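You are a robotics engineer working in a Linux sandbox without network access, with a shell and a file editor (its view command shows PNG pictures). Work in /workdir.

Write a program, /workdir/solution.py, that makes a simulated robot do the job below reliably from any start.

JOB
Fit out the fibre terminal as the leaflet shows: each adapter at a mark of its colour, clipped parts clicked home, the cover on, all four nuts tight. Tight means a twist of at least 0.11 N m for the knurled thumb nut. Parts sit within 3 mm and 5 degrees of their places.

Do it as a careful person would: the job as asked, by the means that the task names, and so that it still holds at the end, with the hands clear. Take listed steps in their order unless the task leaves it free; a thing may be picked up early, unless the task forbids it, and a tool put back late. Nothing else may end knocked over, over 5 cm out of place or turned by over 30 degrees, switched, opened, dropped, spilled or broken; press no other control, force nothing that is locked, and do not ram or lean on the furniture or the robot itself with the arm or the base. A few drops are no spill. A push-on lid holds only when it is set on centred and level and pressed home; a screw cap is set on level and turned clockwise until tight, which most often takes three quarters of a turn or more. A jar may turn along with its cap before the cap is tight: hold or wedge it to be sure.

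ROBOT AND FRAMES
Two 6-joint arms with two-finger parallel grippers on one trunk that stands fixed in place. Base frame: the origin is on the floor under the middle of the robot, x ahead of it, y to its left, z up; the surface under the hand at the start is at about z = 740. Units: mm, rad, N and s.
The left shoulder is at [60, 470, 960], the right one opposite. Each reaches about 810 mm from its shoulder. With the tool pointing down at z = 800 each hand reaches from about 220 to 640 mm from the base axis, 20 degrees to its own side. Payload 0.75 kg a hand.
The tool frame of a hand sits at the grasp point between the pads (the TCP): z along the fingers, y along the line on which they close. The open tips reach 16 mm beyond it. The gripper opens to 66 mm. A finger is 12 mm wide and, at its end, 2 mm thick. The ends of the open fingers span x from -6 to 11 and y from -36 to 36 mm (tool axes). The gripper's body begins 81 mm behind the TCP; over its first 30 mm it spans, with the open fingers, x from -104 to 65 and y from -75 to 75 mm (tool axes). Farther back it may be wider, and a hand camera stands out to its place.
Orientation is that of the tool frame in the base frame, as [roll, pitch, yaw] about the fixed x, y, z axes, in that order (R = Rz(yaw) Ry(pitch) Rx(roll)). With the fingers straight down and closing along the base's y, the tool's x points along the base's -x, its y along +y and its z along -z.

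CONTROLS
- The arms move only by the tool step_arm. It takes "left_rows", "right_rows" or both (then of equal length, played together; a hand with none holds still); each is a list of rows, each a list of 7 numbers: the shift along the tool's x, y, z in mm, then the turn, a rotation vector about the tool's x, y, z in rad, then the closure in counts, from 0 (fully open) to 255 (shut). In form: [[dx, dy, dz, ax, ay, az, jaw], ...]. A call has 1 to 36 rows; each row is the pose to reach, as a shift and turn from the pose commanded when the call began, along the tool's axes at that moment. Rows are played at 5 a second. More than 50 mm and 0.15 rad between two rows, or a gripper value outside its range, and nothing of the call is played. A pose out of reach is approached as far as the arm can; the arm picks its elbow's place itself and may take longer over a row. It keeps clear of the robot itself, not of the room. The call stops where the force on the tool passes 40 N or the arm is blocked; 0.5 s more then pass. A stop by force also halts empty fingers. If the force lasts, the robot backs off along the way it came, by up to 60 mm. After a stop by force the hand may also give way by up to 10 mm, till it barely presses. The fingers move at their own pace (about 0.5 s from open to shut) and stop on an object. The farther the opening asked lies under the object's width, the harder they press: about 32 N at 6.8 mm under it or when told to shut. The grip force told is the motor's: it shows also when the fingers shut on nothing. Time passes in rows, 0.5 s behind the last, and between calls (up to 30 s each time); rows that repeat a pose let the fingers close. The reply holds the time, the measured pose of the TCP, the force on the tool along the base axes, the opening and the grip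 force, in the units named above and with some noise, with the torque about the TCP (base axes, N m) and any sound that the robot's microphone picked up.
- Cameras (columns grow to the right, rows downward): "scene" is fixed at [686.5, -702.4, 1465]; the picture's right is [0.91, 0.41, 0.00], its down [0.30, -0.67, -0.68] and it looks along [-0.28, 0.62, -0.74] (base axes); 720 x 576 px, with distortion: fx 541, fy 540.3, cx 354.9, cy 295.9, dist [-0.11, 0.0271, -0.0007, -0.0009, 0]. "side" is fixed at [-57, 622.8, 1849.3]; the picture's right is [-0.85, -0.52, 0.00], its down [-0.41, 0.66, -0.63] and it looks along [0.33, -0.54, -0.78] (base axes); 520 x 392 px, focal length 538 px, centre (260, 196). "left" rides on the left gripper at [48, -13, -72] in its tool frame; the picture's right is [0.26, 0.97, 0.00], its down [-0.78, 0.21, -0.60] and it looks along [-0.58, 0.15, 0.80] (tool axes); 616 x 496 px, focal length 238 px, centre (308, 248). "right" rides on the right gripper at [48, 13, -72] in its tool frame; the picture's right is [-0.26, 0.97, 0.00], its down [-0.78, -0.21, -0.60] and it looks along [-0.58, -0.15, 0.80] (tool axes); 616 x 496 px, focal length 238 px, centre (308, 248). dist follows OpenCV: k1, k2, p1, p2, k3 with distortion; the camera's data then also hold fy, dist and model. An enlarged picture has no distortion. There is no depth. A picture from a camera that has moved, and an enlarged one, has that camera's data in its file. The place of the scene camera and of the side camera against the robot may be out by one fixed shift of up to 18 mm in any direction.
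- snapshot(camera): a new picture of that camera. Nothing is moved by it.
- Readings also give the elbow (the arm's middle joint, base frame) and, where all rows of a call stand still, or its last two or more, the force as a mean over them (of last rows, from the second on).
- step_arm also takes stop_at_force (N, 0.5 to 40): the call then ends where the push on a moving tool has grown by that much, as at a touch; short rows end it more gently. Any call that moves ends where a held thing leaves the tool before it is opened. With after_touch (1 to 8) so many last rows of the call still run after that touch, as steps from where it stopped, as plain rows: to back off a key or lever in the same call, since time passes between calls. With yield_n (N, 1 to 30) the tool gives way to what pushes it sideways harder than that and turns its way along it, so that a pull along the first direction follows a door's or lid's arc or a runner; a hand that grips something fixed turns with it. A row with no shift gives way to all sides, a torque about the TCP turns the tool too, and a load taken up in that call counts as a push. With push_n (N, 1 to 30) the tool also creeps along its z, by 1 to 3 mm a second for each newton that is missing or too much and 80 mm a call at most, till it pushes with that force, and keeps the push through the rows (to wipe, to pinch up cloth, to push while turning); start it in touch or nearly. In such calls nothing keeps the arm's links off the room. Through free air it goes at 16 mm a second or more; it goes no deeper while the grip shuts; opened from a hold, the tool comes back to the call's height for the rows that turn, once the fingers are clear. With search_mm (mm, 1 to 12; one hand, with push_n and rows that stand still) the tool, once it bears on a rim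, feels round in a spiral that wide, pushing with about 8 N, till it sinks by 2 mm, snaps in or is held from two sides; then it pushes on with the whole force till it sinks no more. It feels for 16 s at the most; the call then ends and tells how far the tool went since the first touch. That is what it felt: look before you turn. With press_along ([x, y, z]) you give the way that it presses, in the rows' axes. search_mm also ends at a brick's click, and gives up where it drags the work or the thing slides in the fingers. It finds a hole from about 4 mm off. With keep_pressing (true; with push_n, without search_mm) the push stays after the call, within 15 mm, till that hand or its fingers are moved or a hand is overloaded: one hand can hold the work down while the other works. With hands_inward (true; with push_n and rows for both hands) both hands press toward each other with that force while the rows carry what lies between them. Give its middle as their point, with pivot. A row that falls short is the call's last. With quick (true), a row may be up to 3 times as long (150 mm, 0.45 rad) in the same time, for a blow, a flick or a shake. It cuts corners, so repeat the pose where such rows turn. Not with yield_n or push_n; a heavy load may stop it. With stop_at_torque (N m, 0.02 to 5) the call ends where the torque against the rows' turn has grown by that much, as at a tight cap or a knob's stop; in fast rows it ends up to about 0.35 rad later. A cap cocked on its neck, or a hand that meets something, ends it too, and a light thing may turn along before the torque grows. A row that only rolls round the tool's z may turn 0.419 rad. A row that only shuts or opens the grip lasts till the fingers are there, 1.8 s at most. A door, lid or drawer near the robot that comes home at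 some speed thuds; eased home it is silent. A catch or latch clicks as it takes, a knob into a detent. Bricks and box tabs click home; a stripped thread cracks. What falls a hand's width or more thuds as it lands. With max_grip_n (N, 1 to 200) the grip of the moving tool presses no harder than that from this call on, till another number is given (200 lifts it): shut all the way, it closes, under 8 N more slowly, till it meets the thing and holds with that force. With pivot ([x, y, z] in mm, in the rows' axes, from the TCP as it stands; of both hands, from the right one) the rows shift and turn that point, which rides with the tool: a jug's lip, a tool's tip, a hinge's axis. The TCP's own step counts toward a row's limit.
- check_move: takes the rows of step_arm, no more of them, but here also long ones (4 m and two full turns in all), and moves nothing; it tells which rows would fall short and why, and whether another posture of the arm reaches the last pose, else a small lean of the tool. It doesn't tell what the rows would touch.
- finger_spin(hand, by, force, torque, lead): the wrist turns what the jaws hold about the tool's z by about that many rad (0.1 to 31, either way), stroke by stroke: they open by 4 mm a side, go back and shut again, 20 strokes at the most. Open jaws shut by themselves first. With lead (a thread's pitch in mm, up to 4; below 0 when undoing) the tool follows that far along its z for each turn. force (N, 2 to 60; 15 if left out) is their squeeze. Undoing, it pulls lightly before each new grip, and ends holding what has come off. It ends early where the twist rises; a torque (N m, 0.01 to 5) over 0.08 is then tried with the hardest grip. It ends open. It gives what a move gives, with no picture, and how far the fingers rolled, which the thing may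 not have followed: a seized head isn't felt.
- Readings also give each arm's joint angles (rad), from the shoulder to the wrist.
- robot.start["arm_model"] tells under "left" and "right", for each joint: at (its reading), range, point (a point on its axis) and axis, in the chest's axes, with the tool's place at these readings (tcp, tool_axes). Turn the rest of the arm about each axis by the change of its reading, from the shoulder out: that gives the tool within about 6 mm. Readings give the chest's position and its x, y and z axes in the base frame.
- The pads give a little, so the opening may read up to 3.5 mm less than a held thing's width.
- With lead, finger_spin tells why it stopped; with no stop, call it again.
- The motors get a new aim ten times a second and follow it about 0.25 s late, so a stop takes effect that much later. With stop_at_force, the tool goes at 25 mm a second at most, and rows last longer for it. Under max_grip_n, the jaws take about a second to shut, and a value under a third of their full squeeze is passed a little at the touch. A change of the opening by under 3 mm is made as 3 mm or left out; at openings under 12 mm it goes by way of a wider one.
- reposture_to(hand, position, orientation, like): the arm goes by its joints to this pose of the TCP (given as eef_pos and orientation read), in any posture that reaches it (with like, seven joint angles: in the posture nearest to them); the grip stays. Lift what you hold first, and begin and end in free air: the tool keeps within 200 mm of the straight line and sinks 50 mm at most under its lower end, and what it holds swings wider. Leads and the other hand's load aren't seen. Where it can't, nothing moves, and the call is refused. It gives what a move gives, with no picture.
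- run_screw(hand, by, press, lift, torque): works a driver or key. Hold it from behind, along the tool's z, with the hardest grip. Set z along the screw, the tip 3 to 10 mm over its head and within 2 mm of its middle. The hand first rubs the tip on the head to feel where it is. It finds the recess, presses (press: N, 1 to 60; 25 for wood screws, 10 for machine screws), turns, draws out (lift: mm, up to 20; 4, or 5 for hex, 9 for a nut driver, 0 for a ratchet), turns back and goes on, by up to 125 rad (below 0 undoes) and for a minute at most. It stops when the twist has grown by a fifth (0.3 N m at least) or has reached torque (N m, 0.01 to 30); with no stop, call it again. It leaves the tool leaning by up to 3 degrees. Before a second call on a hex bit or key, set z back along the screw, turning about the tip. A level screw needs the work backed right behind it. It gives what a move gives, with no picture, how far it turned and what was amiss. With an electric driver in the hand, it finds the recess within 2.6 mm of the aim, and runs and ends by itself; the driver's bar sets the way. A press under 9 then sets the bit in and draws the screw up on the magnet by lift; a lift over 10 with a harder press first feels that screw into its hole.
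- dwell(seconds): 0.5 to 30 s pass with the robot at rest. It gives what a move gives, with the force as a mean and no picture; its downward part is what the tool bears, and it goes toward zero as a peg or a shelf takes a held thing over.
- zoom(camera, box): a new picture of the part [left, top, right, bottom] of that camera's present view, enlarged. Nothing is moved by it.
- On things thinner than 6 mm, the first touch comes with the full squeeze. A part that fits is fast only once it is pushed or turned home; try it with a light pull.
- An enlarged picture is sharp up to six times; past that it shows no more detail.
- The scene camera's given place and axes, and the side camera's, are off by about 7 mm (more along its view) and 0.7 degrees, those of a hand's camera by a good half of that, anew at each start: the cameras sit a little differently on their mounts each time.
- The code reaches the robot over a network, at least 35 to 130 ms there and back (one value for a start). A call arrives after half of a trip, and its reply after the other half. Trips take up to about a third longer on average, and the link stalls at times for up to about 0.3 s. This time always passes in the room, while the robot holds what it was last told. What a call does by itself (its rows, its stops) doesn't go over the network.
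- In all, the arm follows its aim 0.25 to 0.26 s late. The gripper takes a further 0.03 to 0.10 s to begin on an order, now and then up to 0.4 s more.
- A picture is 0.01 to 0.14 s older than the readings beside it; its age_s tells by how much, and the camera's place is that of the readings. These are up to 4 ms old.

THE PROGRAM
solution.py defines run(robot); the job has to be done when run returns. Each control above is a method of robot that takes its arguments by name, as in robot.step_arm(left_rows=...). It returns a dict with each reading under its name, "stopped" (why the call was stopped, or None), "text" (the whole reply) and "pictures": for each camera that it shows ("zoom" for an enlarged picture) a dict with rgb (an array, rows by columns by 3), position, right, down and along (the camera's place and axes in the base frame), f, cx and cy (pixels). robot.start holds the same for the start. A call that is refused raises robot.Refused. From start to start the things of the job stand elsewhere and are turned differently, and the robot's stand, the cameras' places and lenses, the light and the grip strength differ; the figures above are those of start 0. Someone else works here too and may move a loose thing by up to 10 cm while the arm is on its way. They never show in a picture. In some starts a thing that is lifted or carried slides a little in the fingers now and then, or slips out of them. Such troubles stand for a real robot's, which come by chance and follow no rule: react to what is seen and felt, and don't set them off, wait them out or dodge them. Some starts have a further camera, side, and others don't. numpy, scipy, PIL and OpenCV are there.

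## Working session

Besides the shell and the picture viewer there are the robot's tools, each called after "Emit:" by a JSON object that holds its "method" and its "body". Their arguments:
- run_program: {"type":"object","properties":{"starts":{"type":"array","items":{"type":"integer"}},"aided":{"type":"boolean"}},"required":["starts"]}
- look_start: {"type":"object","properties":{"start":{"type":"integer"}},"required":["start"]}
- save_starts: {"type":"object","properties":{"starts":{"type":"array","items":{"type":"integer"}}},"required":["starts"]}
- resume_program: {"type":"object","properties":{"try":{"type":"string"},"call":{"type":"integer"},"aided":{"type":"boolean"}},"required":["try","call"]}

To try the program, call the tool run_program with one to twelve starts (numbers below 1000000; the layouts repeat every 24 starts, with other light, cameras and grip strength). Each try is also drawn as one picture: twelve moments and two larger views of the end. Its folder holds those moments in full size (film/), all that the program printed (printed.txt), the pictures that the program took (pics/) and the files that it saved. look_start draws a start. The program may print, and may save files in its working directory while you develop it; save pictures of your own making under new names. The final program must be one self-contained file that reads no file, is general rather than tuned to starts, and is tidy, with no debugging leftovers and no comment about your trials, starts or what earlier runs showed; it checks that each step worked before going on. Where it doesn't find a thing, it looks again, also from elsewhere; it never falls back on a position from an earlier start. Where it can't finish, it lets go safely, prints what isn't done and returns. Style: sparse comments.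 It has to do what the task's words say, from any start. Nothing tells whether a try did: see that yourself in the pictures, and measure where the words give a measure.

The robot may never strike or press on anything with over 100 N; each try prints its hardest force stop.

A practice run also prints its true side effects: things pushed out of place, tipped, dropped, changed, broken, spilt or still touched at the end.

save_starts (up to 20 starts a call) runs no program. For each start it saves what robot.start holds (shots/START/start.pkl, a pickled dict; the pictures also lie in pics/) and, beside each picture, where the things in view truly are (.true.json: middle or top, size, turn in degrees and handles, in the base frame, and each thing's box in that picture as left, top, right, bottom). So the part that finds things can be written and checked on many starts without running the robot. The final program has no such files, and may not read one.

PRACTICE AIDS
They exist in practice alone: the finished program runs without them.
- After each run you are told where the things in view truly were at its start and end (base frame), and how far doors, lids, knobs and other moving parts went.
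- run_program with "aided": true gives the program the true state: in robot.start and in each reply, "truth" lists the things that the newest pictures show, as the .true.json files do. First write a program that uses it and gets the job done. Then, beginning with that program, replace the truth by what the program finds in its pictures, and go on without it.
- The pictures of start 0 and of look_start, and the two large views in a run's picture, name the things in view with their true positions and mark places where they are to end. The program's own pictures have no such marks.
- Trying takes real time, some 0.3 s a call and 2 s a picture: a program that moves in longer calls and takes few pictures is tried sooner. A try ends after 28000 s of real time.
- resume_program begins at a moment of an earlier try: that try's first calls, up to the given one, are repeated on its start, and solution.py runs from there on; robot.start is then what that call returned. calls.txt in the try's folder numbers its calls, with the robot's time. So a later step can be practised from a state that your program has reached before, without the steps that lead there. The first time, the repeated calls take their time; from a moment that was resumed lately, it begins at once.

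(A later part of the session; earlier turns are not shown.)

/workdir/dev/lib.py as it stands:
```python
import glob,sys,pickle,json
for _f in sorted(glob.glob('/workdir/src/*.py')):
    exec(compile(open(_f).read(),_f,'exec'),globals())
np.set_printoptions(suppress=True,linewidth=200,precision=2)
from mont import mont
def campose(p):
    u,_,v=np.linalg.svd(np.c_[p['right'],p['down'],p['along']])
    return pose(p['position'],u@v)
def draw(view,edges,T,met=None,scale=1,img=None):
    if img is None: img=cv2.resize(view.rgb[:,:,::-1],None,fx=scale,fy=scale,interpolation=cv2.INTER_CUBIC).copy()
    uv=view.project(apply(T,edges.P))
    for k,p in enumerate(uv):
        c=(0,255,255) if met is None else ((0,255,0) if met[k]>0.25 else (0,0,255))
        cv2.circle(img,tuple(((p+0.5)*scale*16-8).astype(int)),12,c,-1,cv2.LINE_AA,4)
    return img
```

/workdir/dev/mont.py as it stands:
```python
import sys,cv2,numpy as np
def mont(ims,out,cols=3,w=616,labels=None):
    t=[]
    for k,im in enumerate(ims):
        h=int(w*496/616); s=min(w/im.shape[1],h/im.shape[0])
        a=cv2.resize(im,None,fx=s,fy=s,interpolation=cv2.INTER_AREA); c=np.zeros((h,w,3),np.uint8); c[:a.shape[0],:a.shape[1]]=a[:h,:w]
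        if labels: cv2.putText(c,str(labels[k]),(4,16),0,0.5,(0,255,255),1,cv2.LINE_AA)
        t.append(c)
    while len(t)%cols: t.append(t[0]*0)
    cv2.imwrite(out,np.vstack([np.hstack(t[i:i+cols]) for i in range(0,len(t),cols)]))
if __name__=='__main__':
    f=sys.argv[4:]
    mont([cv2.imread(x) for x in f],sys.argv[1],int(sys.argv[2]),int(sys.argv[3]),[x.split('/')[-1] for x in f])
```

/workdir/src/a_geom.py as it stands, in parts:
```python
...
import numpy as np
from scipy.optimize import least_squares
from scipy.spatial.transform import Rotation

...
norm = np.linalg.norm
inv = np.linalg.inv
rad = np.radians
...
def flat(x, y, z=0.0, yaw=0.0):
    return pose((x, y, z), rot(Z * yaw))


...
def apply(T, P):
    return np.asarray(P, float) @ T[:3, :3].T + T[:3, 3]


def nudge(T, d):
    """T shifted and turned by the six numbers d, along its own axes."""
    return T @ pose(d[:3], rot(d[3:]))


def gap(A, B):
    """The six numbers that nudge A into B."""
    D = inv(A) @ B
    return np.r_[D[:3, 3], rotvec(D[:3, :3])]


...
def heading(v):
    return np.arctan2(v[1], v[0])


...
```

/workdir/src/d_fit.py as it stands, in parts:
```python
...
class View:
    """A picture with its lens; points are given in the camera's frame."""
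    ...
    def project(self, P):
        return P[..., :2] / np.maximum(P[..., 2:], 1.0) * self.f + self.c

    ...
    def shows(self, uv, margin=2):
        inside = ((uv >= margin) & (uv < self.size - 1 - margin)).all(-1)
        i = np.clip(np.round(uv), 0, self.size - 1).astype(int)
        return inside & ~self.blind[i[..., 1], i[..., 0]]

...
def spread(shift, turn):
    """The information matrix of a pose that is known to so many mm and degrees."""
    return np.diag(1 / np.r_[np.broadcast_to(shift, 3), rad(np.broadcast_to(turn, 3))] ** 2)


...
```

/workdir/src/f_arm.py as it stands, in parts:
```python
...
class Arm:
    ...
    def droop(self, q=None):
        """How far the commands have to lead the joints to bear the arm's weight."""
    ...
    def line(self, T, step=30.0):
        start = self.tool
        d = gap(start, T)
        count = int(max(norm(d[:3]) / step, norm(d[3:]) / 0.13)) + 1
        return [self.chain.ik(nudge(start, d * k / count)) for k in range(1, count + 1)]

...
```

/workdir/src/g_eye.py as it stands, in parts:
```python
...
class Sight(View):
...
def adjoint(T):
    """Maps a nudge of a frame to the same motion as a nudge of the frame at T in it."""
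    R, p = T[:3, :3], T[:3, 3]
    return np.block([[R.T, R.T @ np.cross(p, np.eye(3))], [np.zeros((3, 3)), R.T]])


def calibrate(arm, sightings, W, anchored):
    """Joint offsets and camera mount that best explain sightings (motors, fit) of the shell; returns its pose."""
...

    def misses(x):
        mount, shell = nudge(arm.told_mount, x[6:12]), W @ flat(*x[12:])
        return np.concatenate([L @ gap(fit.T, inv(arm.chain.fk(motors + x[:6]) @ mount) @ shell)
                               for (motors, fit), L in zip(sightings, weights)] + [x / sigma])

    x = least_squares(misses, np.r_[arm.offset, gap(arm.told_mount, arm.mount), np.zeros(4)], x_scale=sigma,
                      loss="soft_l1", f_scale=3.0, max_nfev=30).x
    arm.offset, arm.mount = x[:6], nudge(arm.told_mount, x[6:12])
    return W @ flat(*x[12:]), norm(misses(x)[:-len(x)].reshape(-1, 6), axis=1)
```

Emit:
{"method": "run_program", "body": {"starts": [3,4,7]}}

```text
start 3: the program ran to its end; ended at 440 s after 190 calls; force stops 0; side effects: none; picture: runs/010_start3/film.png
truly, at the start (base frame, mm): terminal shell middle [461.0, -176.0, 764.0], turned -91.0 degrees; cable clamp middle [581.0, 45.0, 744.0], turned 78.0 degrees; splice deck middle [483.0, 61.0, 745.0], turned 96.0 degrees; clear terminal cover middle [486.0, -431.0, 757.0], turned 173.0 degrees; blue adapter middle [410.0, -3.0, 745.0], turned -74.0 degrees; blue adapter middle [294.0, -266.0, 745.0], turned 46.0 degrees; green adapter middle [295.0, -133.0, 745.0], turned -126.0 degrees; green adapter middle [313.0, -457.0, 745.0], turned -3.0 degrees; blue adapter middle [278.0, -199.0, 745.0], turned -1.0 degrees; green adapter middle [344.0, -241.0, 745.0], turned 29.0 degrees; cable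 grommet middle [591.0, -125.0, 746.0], turned 147.0 degrees; cable grommet middle [324.0, -354.0, 746.0], turned 104.0 degrees; fibre spool middle [305.0, 98.0, 748.0], turned 164.0 degrees; fibre spool middle [385.0, 131.0, 748.0], turned 42.0 degrees; splitter module middle [326.0, -12.0, 746.0], turned -2.0 degrees; knurled thumb nut middle [620.0, -187.0, 747.0], turned 167.0 degrees
truly, at the end (base frame, mm): terminal shell middle [461.0, -176.0, 764.0], turned -91.0 degrees; cable clamp middle [581.0, 45.0, 744.0], turned 78.0 degrees; splice deck middle [483.0, 61.0, 745.0], turned 96.0 degrees; clear terminal cover middle [486.0, -431.0, 757.0], turned 173.0 degrees; blue adapter middle [410.0, -3.0, 745.0], turned -74.0 degrees; blue adapter middle [294.0, -266.0, 745.0], turned 46.0 degrees; green adapter middle [295.0, -133.0, 745.0], turned -126.0 degrees; green adapter middle [313.0, -457.0, 745.0], turned -3.0 degrees; blue adapter middle [278.0, -199.0, 745.0], turned -1.0 degrees; green adapter middle [344.0, -241.0, 745.0], turned 29.0 degrees; cable grommet middle [591.0, -125.0, 746.0], turned 147.0 degrees; cable grommet middle [324.0, -354.0, 746.0], turned 104.0 degrees; fibre spool middle [305.0, 98.0, 748.0], turned 164.0 degrees; fibre spool middle [385.0, 131.0, 748.0], turned 42.0 degrees; splitter module middle [326.0, -12.0, 746.0], turned -2.0 degrees; knurled thumb nut middle [620.0, -187.0, 747.0], turned 167.0 degrees
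right sup 0.56; right sup 0.85; right sup 0.35; right sup 0.49; right sup 0.88; right sup 0.57; right sup 0.85; right sup 0.90; right sup 0.89; right sup 0.40; right sup 0.93; right sup 0.45; right sup 0.88; right sup 0.56; right sup 0.55; right sup 0.52; right sup 0.86; right sup 0.82; right sup 0.31; right sup 0.34; right sup 0.86; right sup 0.87; right sup 0.40; right sup 0.61; right sup 0.87; right sup 0.89; right sup 0.91; right sup 0.86; right sup 0.54; right sup 0.39; right sup 0.86; 
off [ 0. -0. -0. -0.  0.  0.] mount [0. 0. 0. 0. 0. 0.] W [ 448.3  -179.45  740.  ] -98.13242961415718 res [31.97 35.23 20.59 26.54 20.79 19.95 23.22 33.69 46.64 17.33 21.63 33.7  22.51 18.97 39.32 16.69]
left sup 0.47; left sup 0.79; left sup 0.90; left sup 0.87; left sup 0.91; left sup 0.51; left sup 0.49; left sup 0.79; left sup 0.51; left sup 0.90; left sup 0.70; left sup 0.52; left sup 0.69; left sup 0.89; left sup 0.62; left sup 0.89; left sup 0.53; left sup 0.54; left sup 0.52; left sup 0.88; left sup 0.48; left sup 0.52; left sup 0.53; left sup 0.40; left sup 0.90; 
off [-0. -0. -0.  0.  0.  0.] mount [-0.  0. -0. -0. -0.  0.] W [ 448.3  -179.45  740.  ] -98.13242961415718 res [53.18 55.54 58.5  56.57 52.92 57.36 57.55 67.33 59.45 59.77 58.82 55.61]

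start 4: the program ran to its end; ended at 441 s after 182 calls; force stops 0; side effects: none; picture: runs/010_start4/film.png
truly, at the start (base frame, mm): terminal shell middle [460.0, -70.0, 764.0], turned -90.0 degrees; cable clamp middle [259.0, 94.0, 744.0], turned 86.0 degrees; splice deck middle [428.0, 172.0, 745.0], turned 83.0 degrees; clear terminal cover middle [485.0, -301.0, 757.0], turned -1.0 degrees; blue adapter middle [344.0, 32.0, 745.0], turned 163.0 degrees; blue adapter middle [313.0, -90.0, 745.0], turned 169.0 degrees; green adapter middle [369.0, 89.0, 745.0], turned 91.0 degrees; green adapter middle [275.0, -252.0, 745.0], turned 1.0 degrees; blue adapter middle [320.0, -146.0, 745.0], turned -167.0 degrees; green adapter middle [353.0, -23.0, 745.0], turned 152.0 degrees; cable grommet middle [296.0, -302.0, 746.0], turned 121.0 degrees; cable grommet middle [558.0, -400.0, 746.0], turned 8.0 degrees; fibre spool middle [583.0, 87.0, 748.0], turned -169.0 degrees; fibre spool middle [297.0, 256.0, 748.0], turned -32.0 degrees; splitter module middle [483.0, 284.0, 746.0], turned 136.0 degrees; knurled thumb nut middle [569.0, -19.0, 747.0], turned 58.0 degrees
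truly, at the end (base frame, mm): terminal shell middle [460.0, -70.0, 764.0], turned -90.0 degrees; cable clamp middle [259.0, 94.0, 744.0], turned 86.0 degrees; splice deck middle [428.0, 172.0, 745.0], turned 83.0 degrees; clear terminal cover middle [485.0, -301.0, 757.0], turned -1.0 degrees; blue adapter middle [344.0, 32.0, 745.0], turned 163.0 degrees; blue adapter middle [313.0, -90.0, 745.0], turned 169.0 degrees; green adapter middle [369.0, 89.0, 745.0], turned 91.0 degrees; green adapter middle [275.0, -252.0, 745.0], turned 1.0 degrees; blue adapter middle [320.0, -146.0, 745.0], turned -167.0 degrees; green adapter middle [353.0, -23.0, 745.0], turned 152.0 degrees; cable grommet middle [296.0, -302.0, 746.0], turned 121.0 degrees; cable grommet middle [558.0, -400.0, 746.0], turned 8.0 degrees; fibre spool middle [583.0, 87.0, 748.0], turned -169.0 degrees; fibre spool middle [297.0, 256.0, 748.0], turned -32.0 degrees; splitter module middle [483.0, 284.0, 746.0], turned 136.0 degrees; knurled thumb nut middle [569.0, -19.0, 747.0], turned 58.0 degrees
right sup 0.59; right sup 0.61; right sup 0.56; right sup 0.82; right sup 0.89; right sup 0.53; right sup 0.94; right sup 0.91; right sup 0.44; right sup 0.34; right sup 0.94; right sup 0.49; right sup 0.65; right sup 0.88; right sup 0.67; right sup 0.90; right sup 0.39; right sup 0.37; right sup 0.92; right sup 0.91; right sup 0.47; right sup 0.88; right sup 0.60; right sup 0.85; right sup 0.68; right sup 0.68; right sup 0.86; right sup 0.39; right sup 0.44; right sup 0.62; right sup 0.93; 
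off [-0. -0. -0. -0.  0. -0.] mount [-0.  0. -0. -0.  0. -0.] W [465.5  -72.86 740.  ] -93.1351344804919 res [15.25 24.52 19.35 26.76 19.41 21.42 41.4  35.37 15.17 27.43 27.31 18.59 37.73 40.91 21.79 18.47]
left sup 0.85; left sup 0.45; left sup 0.88; left sup 0.89; left sup 0.86; left sup 0.52; left sup 0.53; left sup 0.90; left sup 0.89; left sup 0.68; left sup 0.56; left sup 0.89; left sup 0.92; left sup 0.92; left sup 0.58; left sup 0.89; left sup 0.89; 
off [ 0. -0. -0.  0. -0.  0.] mount [-0. -0. -0.  0. -0.  0.] W [465.5  -72.86 740.  ] -93.1351344804919 res [35.7  40.11 32.55 36.51 42.15 23.58 38.9  24.59 40.27 34.51 34.15 26.93]

start 7: the program ran to its end; ended at 375 s after 164 calls; force stops 0; side effects: none; picture: runs/010_start7/film.png
truly, at the start (base frame, mm): terminal shell middle [405.0, -105.0, 764.0], turned -88.0 degrees; cable clamp middle [334.0, 201.0, 744.0], turned -145.0 degrees; splice deck middle [451.0, 100.0, 745.0], turned -116.0 degrees; clear terminal cover middle [434.0, -345.0, 757.0], turned 17.0 degrees; blue adapter middle [292.0, 10.0, 745.0], turned -82.0 degrees; blue adapter middle [231.0, -11.0, 745.0], turned 110.0 degrees; green adapter middle [296.0, -63.0, 745.0], turned 47.0 degrees; green adapter middle [293.0, -216.0, 745.0], turned -84.0 degrees; blue adapter middle [229.0, -287.0, 745.0], turned -16.0 degrees; green adapter middle [247.0, -123.0, 745.0], turned 108.0 degrees; cable grommet middle [225.0, -185.0, 746.0], turned -110.0 degrees; cable grommet middle [297.0, -157.0, 746.0], turned -6.0 degrees; fibre spool middle [299.0, 98.0, 748.0], turned -38.0 degrees; fibre spool middle [543.0, 238.0, 748.0], turned -124.0 degrees; splitter module middle [637.0, 87.0, 746.0], turned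 -168.0 degrees; knurled thumb nut middle [550.0, 21.0, 747.0], turned 95.0 degrees
truly, at the end (base frame, mm): terminal shell middle [405.0, -105.0, 764.0], turned -88.0 degrees; cable clamp middle [334.0, 201.0, 744.0], turned -145.0 degrees; splice deck middle [451.0, 100.0, 745.0], turned -116.0 degrees; clear terminal cover middle [434.0, -345.0, 757.0], turned 17.0 degrees; blue adapter middle [292.0, 10.0, 745.0], turned -82.0 degrees; blue adapter middle [231.0, -11.0, 745.0], turned 110.0 degrees; green adapter middle [296.0, -63.0, 745.0], turned 47.0 degrees; green adapter middle [293.0, -216.0, 745.0], turned -84.0 degrees; blue adapter middle [229.0, -287.0, 745.0], turned -16.0 degrees; green adapter middle [247.0, -123.0, 745.0], turned 108.0 degrees; cable grommet middle [225.0, -185.0, 746.0], turned -110.0 degrees; cable grommet middle [297.0, -157.0, 746.0], turned -6.0 degrees; fibre spool middle [299.0, 98.0, 748.0], turned -38.0 degrees; fibre spool middle [543.0, 238.0, 748.0], turned -124.0 degrees; splitter module middle [637.0, 87.0, 746.0], turned -168.0 degrees; knurled thumb nut middle [550.0, 21.0, 747.0], turned 95.0 degrees
right sup 0.52; right sup 0.53; right sup 0.52; right sup 0.57; right sup 0.33; right sup 0.41; right sup 0.49; right sup 0.92; right sup 0.39; right sup 0.80; right sup 0.47; right sup 0.88; right sup 0.92; right sup 0.47; right sup 0.59; right sup 0.90; right sup 0.87; right sup 0.88; right sup 0.65; right sup 0.87; right sup 0.89; right sup 0.90; right sup 0.88; right sup 0.43; right sup 0.90; right sup 0.58; right sup 0.91; right sup 0.85; right sup 0.92; 
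off [ 0.  0.  0.  0.  0. -0.] mount [-0. -0.  0.  0. -0.  0.] W [ 402.94 -103.46  740.  ] -89.03369605797934 res [23.37 35.06 31.01 27.99 17.61 33.69 20.95 33.7  27.97 40.5  30.3  36.23 40.85 33.63 28.56 27.41]
left sup 0.80; left sup 0.56; left sup 0.83; left sup 0.89; left sup 0.84; left sup 0.88; left sup 0.90; left sup 0.82; left sup 0.78; left sup 0.56; left sup 0.92; left sup 0.90; left sup 0.46; left sup 0.87; left sup 0.92; 
off [-0. -0. -0.  0.  0.  0.] mount [-0.  0. -0. -0. -0.  0.] W [ 402.94 -103.46  740.  ] -89.03369605797934 res [28.4  28.64 34.65 33.56 32.47 34.58 33.47 36.21 33.85 29.29 32.55 30.19]
```

```bash
cd /workdir && python3 - <<'EOF'
s=open('src/g_eye.py').read()
a=s.index('    def misses(x):'); 
s=s[:a]+'''    def misses(x):
        mount, shell = nudge(arm.told_mount, x[6:12]), W @ flat(*x[12:])
        return np.array([L @ gap(fit.T, inv(arm.chain.fk(motors + x[:6]) @ mount) @ shell)
                         for (motors, fit), L in zip(sightings, weights)])

    x = np.zeros(len(sigma))
    for k in range(7):
        miss = misses(x)
        trust = 1 / np.sqrt(1 + (norm(miss, axis=1, keepdims=True) / (40 if k < 2 else 4)) ** 2)
        J = np.array([((misses(x + d) - miss) * trust).ravel() for d in np.diag(sigma) * 1e-4]).T / 1e-4
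        x = x - sigma * np.linalg.solve(J.T @ J + np.eye(len(x)), J.T @ (miss * trust).ravel() + x / sigma)
    arm.offset, arm.mount = x[:6], nudge(arm.told_mount, x[6:12])
    return W @ flat(*x[12:]), norm(misses(x), axis=1)
'''
open('src/g_eye.py','w').write(s)
s=open('src/a_geom.py').read().replace('from scipy.optimize import least_squares\n','')
open('src/a_geom.py','w').write(s)
EOF
cd dev && cat > t5.py <<'EOF'
from lib import *
import time
from scipy.optimize import least_squares
TR={3:(461,-176,-91),4:(460,-70,-90),7:(405,-105,-88)}
out={}
for s in TR:
    L,R,W,log=pickle.load(open(f'/workdir/runs/010_start{s}/log.pkl','rb'))
    W=flat(*TR[s][:2],740,rad(TR[s][2]))
    for a in(R,L):
        S=[(d['pic']['motors'],Fit(d['T'],1,1,d['info'])) for d in log if d['kind']=='shell' and d['hand']==a.name]
        t=time.time(); W2,res=calibrate(a,S,W,False)
        print(s,a.name,'off',np.degrees(a.offset),'mount',gap(a.told_mount,a.mount)*[1,1,1,57,57,57],'W',W2[:3,3]-W[:3,3],'%.2f'%np.degrees(heading(W2[:,0])-heading(W[:,0])),'\n   res',res.round(1),'%.1fs'%(time.time()-t))
        out[s,a.name]=(a,S,W2)
pickle.dump(out,open('cal10.pkl','wb'))
EOF
python3 t5.py
```

```text
3 right off [ 0.07  0.31 -0.21 -3.81 -0.71 -4.31] mount [ 0.65  1.57 -1.82  0.3   0.12 -0.14] W [ 8.48 -9.92  0.02] -1.27 
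   res [1.5 1.1 0.5 0.9 1.8 1.1 1.5 1.2 1.4 0.8 0.9 1.4 1.  1.9 2.6 0.9] 0.3s
3 left off [-0.06 -0.19  0.5   1.89 -0.34 -0.36] mount [-1.29  0.54 -1.22 -0.27 -0.03 -0.02] W [5.16 5.57 1.81] 0.10 
   res [ 0.9  1.2  1.4  0.9  1.1  3.3 20.  38.9  1.2  1.3  1.4  1.8] 0.2s
4 right off [-0.01 -0.38  0.1   0.62  0.12 -3.43] mount [ 0.9   1.94 -6.93 -0.22  0.08 -0.13] W [-1.75  1.65  1.77] 0.11 
   res [ 1.2  1.   1.   0.4  1.   4.6 33.6  1.9  2.5  0.8  0.7  0.5 31.7 31.6  0.6  1.3] 0.4s
4 left off [ 0.08  0.13 -0.25 -3.16 -0.85 -0.07] mount [-8.22  2.17  1.68  0.32 -0.21 -0.01] W [-6.66 -9.85 -1.09] -0.82 
   res [ 0.6  0.8  0.7  1.8  1.3  1.7 33.7  0.7  1.1  1.4  1.6  0.6] 0.2s
7 right off [-0.05 -0.11 -0.08  2.2   0.68 -2.26] mount [-1.81 -1.81 10.87 -0.31 -0.47 -0.43] W [-6.16  6.    0.88] 0.64 
   res [ 0.6  1.1  0.7  1.1  1.1  1.2  0.7 37.1  0.9  0.8  0.8  0.8  1.2  1.3  0.7  1. ] 0.3s
7 left off [ 0.06  0.1  -0.05 -1.66  0.55  2.74] mount [-3.17 -0.62 -6.18 -0.14  0.01  0.2 ] W [-7.24 -3.78 -2.06] -0.55 
   res [2.3 0.5 0.6 3.7 1.1 1.3 1.5 1.2 1.3 1.3 1.4 0.6] 0.2s
```

```bash
cd /workdir/dev && cat > t6.py <<'EOF'
from lib import *
from scipy.optimize import least_squares
out=pickle.load(open('cal10.pkl','rb'))
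sets=[]
for k,(a,S,W) in out.items():
    W[2,3]=740
    _,res=calibrate(a,S,W,False); S=[s for s,r in zip(S,res) if r<3]
    play=np.diag(np.r_[0.15,0.15,0.15,rad([0.1,0.1,0.1])]**2); Ls=[]
    for _,f in S:
        A=adjoint(a.mount@f.T); Ls.append(np.linalg.cholesky(inv(inv(f.info+spread(20,5))+A@play@A.T)).T)
    sets.append((k,a,S,W,Ls,[a.droop(m+a.offset) for m,_ in S]))
sig=np.r_[np.full(6,rad(2.5)),5,5,5,np.full(3,rad(.5)),100,100,1e3,1]
for k,a,S,W,Ls,D in sets:
  for mode in(0,1):
    def res(x,raw=False):
        M=nudge(a.told_mount,x[6:12]); Wx=W@flat(*x[12:16]); o=[]
        for (m,f),L,d in zip(S,Ls,D):
            T=a.chain.fk(m+x[:6]-x[16:22]*d*mode)
            o.append(gap(T,Wx@inv(f.T)@inv(M))*[1,1,1,57.3,57.3,57.3] if raw else L@gap(f.T,inv(T@M)@Wx))
        return np.array(o) if raw else np.r_[np.ravel(o),x[:16]/sig,x[16:]/1.0]
    r=least_squares(res,np.r_[a.offset,gap(a.told_mount,a.mount),np.zeros(10)],x_scale=np.r_[sig.clip(0,5),np.ones(6)]); x=r.x; sd=np.sqrt(np.diag(inv(r.jac.T@r.jac)))
    print(k,'cost %.1f'%r.cost,'mount',x[6:9],'sd',sd[6:9],'z %.1f(%.1f)'%(x[14],sd[14]),'flex',x[17:21],sd[17:21],'rms',res(x,True).std(0))
ims=[]
L,R,W,log=pickle.load(open(f'/workdir/runs/010_start3/log.pkl','rb'))
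g=lambda d:(255*(d['pic']['rgb'][:,:,::-1]/255.)**0.55).astype(np.uint8)
ims=[g(d) for d in log if d['kind']=='otherz']+[g(d) for d in log if d['kind']=='ownz'][:3]
mont(ims,'/tmp/m.png',3,560)
EOF
python3 t6.py
```

```text
(3, 'right') cost 22.7 mount [ 0.64  1.6  -1.98] sd [0.53 0.34 0.37] z 0.1(1.0) flex [0. 0. 0. 0.] [1. 1. 1. 1.] rms [0.87 0.73 0.44 0.2  0.24 0.06]
(3, 'right') cost 20.9 mount [ 0.58  2.19 -2.73] sd [0.53 0.61 0.8 ] z 1.5(1.6) flex [-0.   -0.58 -0.09 -0.24] [0.13 0.46 0.1  0.29] rms [0.87 0.75 0.43 0.21 0.25 0.05]
(3, 'left') cost 9.1 mount [-1.28  0.22 -0.89] sd [0.65 0.99 1.01] z 0.7(2.5) flex [0. 0. 0. 0.] [1. 1. 1. 1.] rms [0.65 0.71 0.42 0.19 0.19 0.1 ]
(3, 'left') cost 8.7 mount [-1.39 -0.25  0.  ] sd [0.66 1.58 2.1 ] z -0.2(3.2) flex [0.08 0.22 0.08 0.24] [0.25 0.95 0.17 0.68] rms [0.67 0.7  0.42 0.19 0.19 0.09]
(4, 'right') cost 11.8 mount [ 1.    1.95 -7.07] sd [0.58 0.64 0.74] z 1.1(1.5) flex [0. 0. 0. 0.] [1. 1. 1. 1.] rms [1.31 0.73 0.25 0.18 0.34 0.05]
(4, 'right') cost 11.6 mount [ 0.99  1.45 -6.4 ] sd [0.58 1.22 1.57] z 0.0(2.7) flex [-0.02  0.01  0.07  0.26] [0.14 0.63 0.16 0.56] rms [1.31 0.72 0.25 0.18 0.34 0.05]
(4, 'left') cost 13.9 mount [-8.41  2.24  1.74] sd [0.61 0.69 0.71] z -1.0(1.7) flex [0. 0. 0. 0.] [1. 1. 1. 1.] rms [0.29 0.55 0.42 0.16 0.09 0.07]
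(4, 'left') cost 11.6 mount [-8.3   3.71 -0.77] sd [0.62 1.21 1.62] z 0.4(2.7) flex [-0.15  0.11 -0.3  -0.55] [0.17 0.8  0.14 0.57] rms [0.33 0.67 0.36 0.19 0.11 0.08]
(7, 'right') cost 13.7 mount [-1.84 -1.93 11.07] sd [0.51 0.39 0.42] z 0.6(1.1) flex [0. 0. 0. 0.] [1. 1. 1. 1.] rms [0.75 0.61 0.26 0.18 0.17 0.06]
(7, 'right') cost 12.6 mount [-1.76 -1.43 10.48] sd [0.52 0.69 0.94] z 2.6(2.1) flex [ 0.21  0.32 -0.02 -0.2 ] [0.17 0.51 0.11 0.37] rms [0.7  0.54 0.24 0.17 0.16 0.05]
(7, 'left') cost 14.5 mount [-3.3  -0.03 -6.79] sd [0.64 0.56 0.64] z -1.2(1.6) flex [0. 0. 0. 0.] [1. 1. 1. 1.] rms [0.73 0.44 0.5  0.13 0.2  0.05]
(7, 'left') cost 14.2 mount [-3.31  0.54 -7.6 ] sd [0.64 1.   1.35] z 0.1(2.6) flex [ 0.03  0.17 -0.06 -0.3 ] [0.14 0.82 0.11 0.47] rms [0.76 0.46 0.49 0.14 0.21 0.04]
```

View /tmp/m.png

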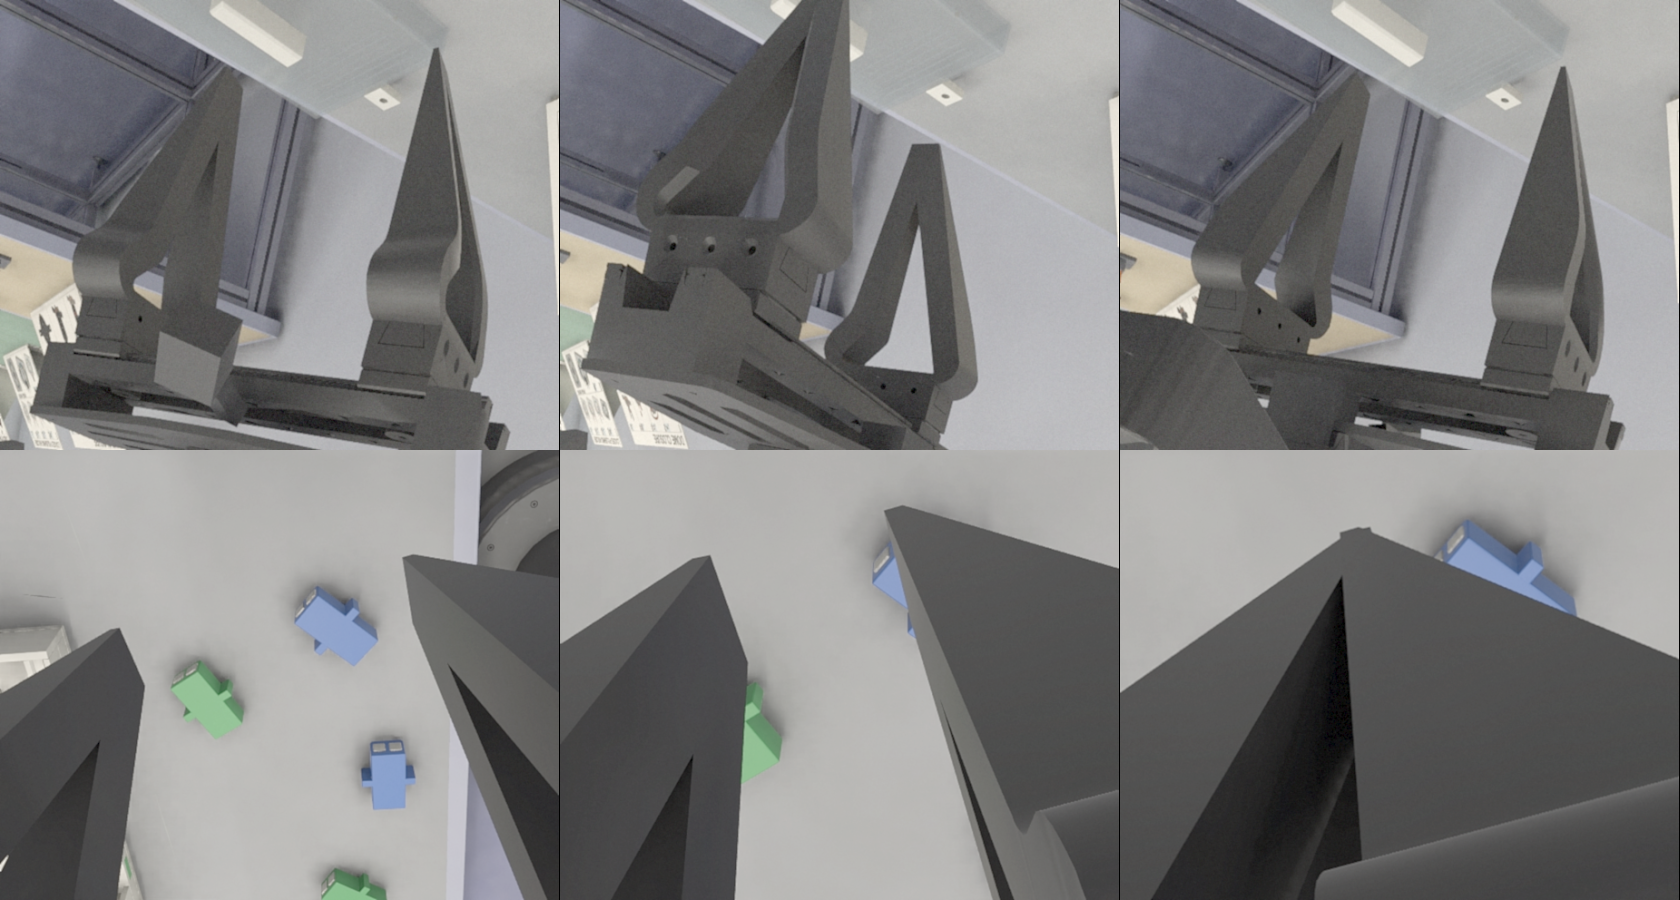

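```bash
cd /workdir/dev && cat > t7.py <<'EOF'
from lib import *
out=pickle.load(open('cal10.pkl','rb'))
xs,ys,zs=np.arange(-40,45,.5),np.arange(-4,32,.5),np.array([19,18,17,16,15,14,12,8,4,0,-5,-10,-20,-30,-40,-50,-60,-70.])
G=np.stack(np.meshgrid(zs,xs,ys,indexing='ij'),-1)[...,[1,2,0]]
bad=np.zeros(G.shape[:3]); seen=np.zeros(G.shape[:3])
for s in(3,4,7):
    L,R,W,log=pickle.load(open(f'/workdir/runs/010_start{s}/log.pkl','rb'))
    A={}
    for h in('right','left'):
        a,S,W1=out[s,h]
        if h=='right': W=W1; W[2,3]=740
        _,res=calibrate(a,S,W,True); calibrate(a,[x for x,r in zip(S,res) if r<4],W,True); A[h]=a
    for d in log:
        if d['kind'] not in('own','ownz','otherz'): continue
        a=A[d['hand']]; v=View(d['pic']); dark=cv2.GaussianBlur(v.rgb.max(2),(0,0),0.8)<85
        if d['kind']=='otherz':
            T=inv(a.chain.fk(d['pic']['motors']+a.offset)@a.mount)@A['right'].chain.fk(A['right'].chain.ik(d['tool'])-R.offset+A['right'].offset); w=66; wt=1
            dark=cv2.dilate(dark.astype(np.uint8),np.ones((5,5)))>0
            if s==3:
                print('tips',v.project(apply(T,[[0,33,16],[0,-33,16]])).round()*560/616)
        else: T=inv(a.mount); w=d['pic']['opening']; wt=1
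        for sg in(1,-1):
            P=G.copy(); P[...,1]=sg*(P[...,1]+w/2); C=apply(T,P); uv=v.project(C); ok=v.shows(uv)&(C[...,2]>5)
            i=np.clip(np.round(uv),0,v.size-1).astype(int); seen+=ok*wt; bad+=(ok&~dark[i[...,1],i[...,0]])*wt
    print([round(d['pic']['opening'],1) for d in log if d['kind']=='own'])
keep=(bad<=0.07*seen)&(seen>8)
for z,k in zip(zs,keep):
    if k.any():
        ix,iy=np.nonzero(k); print(z,'x',xs[ix].min(),xs[ix].max(),'y',ys[iy].min(),ys[iy].max())
im=np.vstack([np.hstack([cv2.resize((255*np.clip(1-bad[i]/np.maximum(seen[i],1)*4,0,1)).astype(np.uint8),None,fx=2,fy=2) for i in r]) for r in(range(0,9),range(9,18))])
cv2.imwrite('/tmp/m.png',im)
EOF
python3 t7.py
```

```text
tips [[440.91  47.27]
 [236.36  64.55]]
tips [[284.55 -31.82]
 [372.73 122.73]]
tips [[236.36  58.18]
 [443.64  50.91]]
[66.0, 39.9, 13.9, 0.0, 66.0, 66.0, 39.9, 13.9, 0.0, 65.7]
[66.0, 40.0, 14.0, 0.0, 65.8, 66.0, 40.0, 14.0, 0.0, 66.0]
[65.9, 40.0, 14.0, 0.0, 65.9, 65.9, 40.0, 14.0, 0.0, 65.9]
19.0 x -39.0 -35.0 y 29.0 31.5
18.0 x -38.5 -33.0 y 27.5 31.5
17.0 x -39.0 -31.0 y 27.5 31.5
16.0 x -40.0 2.0 y 3.0 31.5
15.0 x -34.0 3.0 y 2.5 29.0
14.0 x -32.0 4.5 y 2.0 29.5
12.0 x -27.5 6.5 y 1.0 30.5
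8.0 x -9.5 8.5 y 0.5 13.5
4.0 x -15.0 10.0 y 0.5 15.5
0.0 x -17.0 11.5 y 1.0 18.5
-5.0 x -19.5 13.0 y 1.5 19.0
-10.0 x -24.0 14.5 y 2.0 18.0
-20.0 x -31.0 17.0 y 3.0 22.5
-30.0 x -36.0 20.0 y 3.5 26.0
-40.0 x -39.5 23.0 y 4.5 29.0
-50.0 x -37.5 26.0 y 5.5 29.5
-60.0 x -31.0 32.0 y 3.0 31.5
-70.0 x -25.0 29.0 y -4.0 31.5
```

View /tmp/m.png

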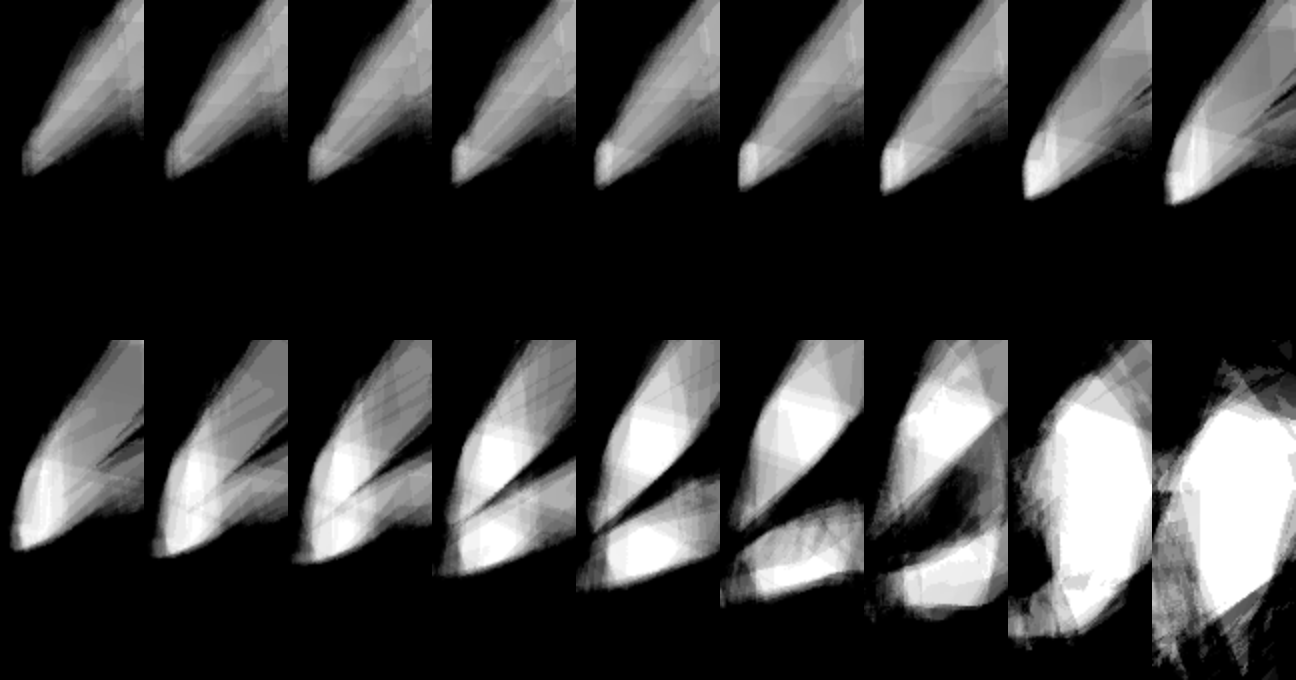

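```bash
cd /workdir/dev && cat > t8.py <<'EOF'
from lib import *
from scipy.optimize import least_squares
from scipy.ndimage import map_coordinates
out=pickle.load(open('cal10.pkl','rb'))
V=[]
for s in(3,4,7):
    L,R,W,log=pickle.load(open(f'/workdir/runs/010_start{s}/log.pkl','rb'))
    A={}
    for h in('right','left'):
        a,S,W1=out[s,h]
        if h=='right': W=W1; W[2,3]=740
        _,res=calibrate(a,S,W,True); calibrate(a,[x for x,r in zip(S,res) if r<4],W,True); A[h]=a
    for d in log:
        if d['kind'] not in('own','ownz','otherz'): continue
        a=A[d['hand']]; v=View(d['pic']); g=cv2.GaussianBlur(v.rgb.max(2),(0,0),0.8); dark=(g<78).astype(np.uint8)
        sdf=cv2.distanceTransform(1-dark,2,5)-cv2.distanceTransform(dark,2,5)
        if d['kind']=='otherz':
            T=inv(a.chain.fk(d['pic']['motors']+a.offset)@a.mount)@A['right'].chain.fk(A['right'].chain.ik(d['tool'])-R.offset+A['right'].offset); w=66
        else: T=inv(a.mount); w=d['pic']['opening']
        if w>10: V.append((v,sdf,T,w,d['kind'],(s,d['hand'])))
def verts(p,sg,w):
    zt,a0,b0,c0,d0,a1,b1,c1,d1=p[:9]
    return np.array([[x,sg*(y+w/2),z] for z,xs,ys in((zt,(a0,b0),(c0,d0)),(-40,(a1,b1),(c1,d1))) for x in xs for y in ys])
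E=[(0,4),(1,5),(2,6),(3,7),(0,1),(2,3),(0,2),(1,3)]
keys=sorted({v[5] for v in V}); no=sum(v[4]=='otherz' for v in V)
def sel(p):
    S=[]
    for v,sdf,T,w,kind,k in V:
        for sg in(1,-1):
            uv=v.project(apply(T,verts(p,sg,w))); h=cv2.convexHull(uv.astype(np.float32),returnPoints=False)[:,0].tolist()
            S.append([(i,j) for i,j in E if i in h and j in h and abs(h.index(i)-h.index(j)) in(1,len(h)-1)])
    return S
def res(p,S):
    o=[];n=0;io=0
    for v,sdf,T,w,kind,k in V:
        sh=p[9+3*keys.index(k):][:3]
        if kind=='otherz': sh=p[9+3*len(keys)+3*io:][:3]; io+=1
        for sg in(1,-1):
            P=verts(p,sg,w)+sh
            for i,j in S[n]:
                t=np.linspace(0.03,0.8,12) if j==i+4 else np.linspace(.2,.8,3); C=apply(T,P[i]+t[:,None]*(P[j]-P[i])); uv=v.project(C)
                o.append(map_coordinates(sdf,uv.T[::-1],order=1,mode='nearest')*C[:,2]/v.f*v.shows(uv))
            n+=1
    return np.r_[np.concatenate(o),p[9:]*0.5]
p=np.r_[15,-5,5,0,2,-22,22,4,18,np.zeros(3*len(keys)+3*no)]
for fs in(1.5,0.6,0.3,0.2):
    S=sel(p); r=least_squares(res,p,args=(S,),loss='cauchy',f_scale=fs,diff_step=None,max_nfev=25); p=r.x; print(p[:9],np.median(np.abs(r.fun)))
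print(keys,p[9:9+3*len(keys)].reshape(-1,3))
ims=[]
for v,sdf,T,w,kind,k in [V[i] for i in(0,1,2,4,13,14)]:
    im=(255*(v.rgb[:,:,::-1]/255.)**0.55).astype(np.uint8).copy()
    for sg in(1,-1):
        uv=v.project(apply(T,verts(p,sg,w)))
        for i,j in E: cv2.line(im,tuple(uv[i].round().astype(int)),tuple(uv[j].round().astype(int)),(0,255,255),1)
    ims.append(im)
mont(ims,'/tmp/m.png',3,500)
EOF
python3 t8.py
```

```text
[ 13.69  -2.29   8.38   0.     0.38 -21.82  20.68   5.56  21.75] 0.44141935121047304
[ 14.32  -1.73   8.38   0.09   0.89 -21.11  19.69   5.44  24.07] 0.34444835531878754
[ 14.32  -1.46   8.48   0.08   1.23 -21.08  19.62   5.57  24.52] 0.3008517734832458
[ 14.45  -1.46   8.44   0.12   1.37 -21.15  19.45   5.66  25.03] 0.2863579482238213
[(3, 'left'), (3, 'right'), (4, 'left'), (4, 'right'), (7, 'left'), (7, 'right')] [[ 7.05 -4.99  0.52]
 [-0.21 -0.35  1.91]
 [ 0.01 -0.   -1.58]
 [ 0.09  0.07  2.18]
 [-0.12  0.54 -4.62]
 [-0.57  0.4   1.9 ]]
```

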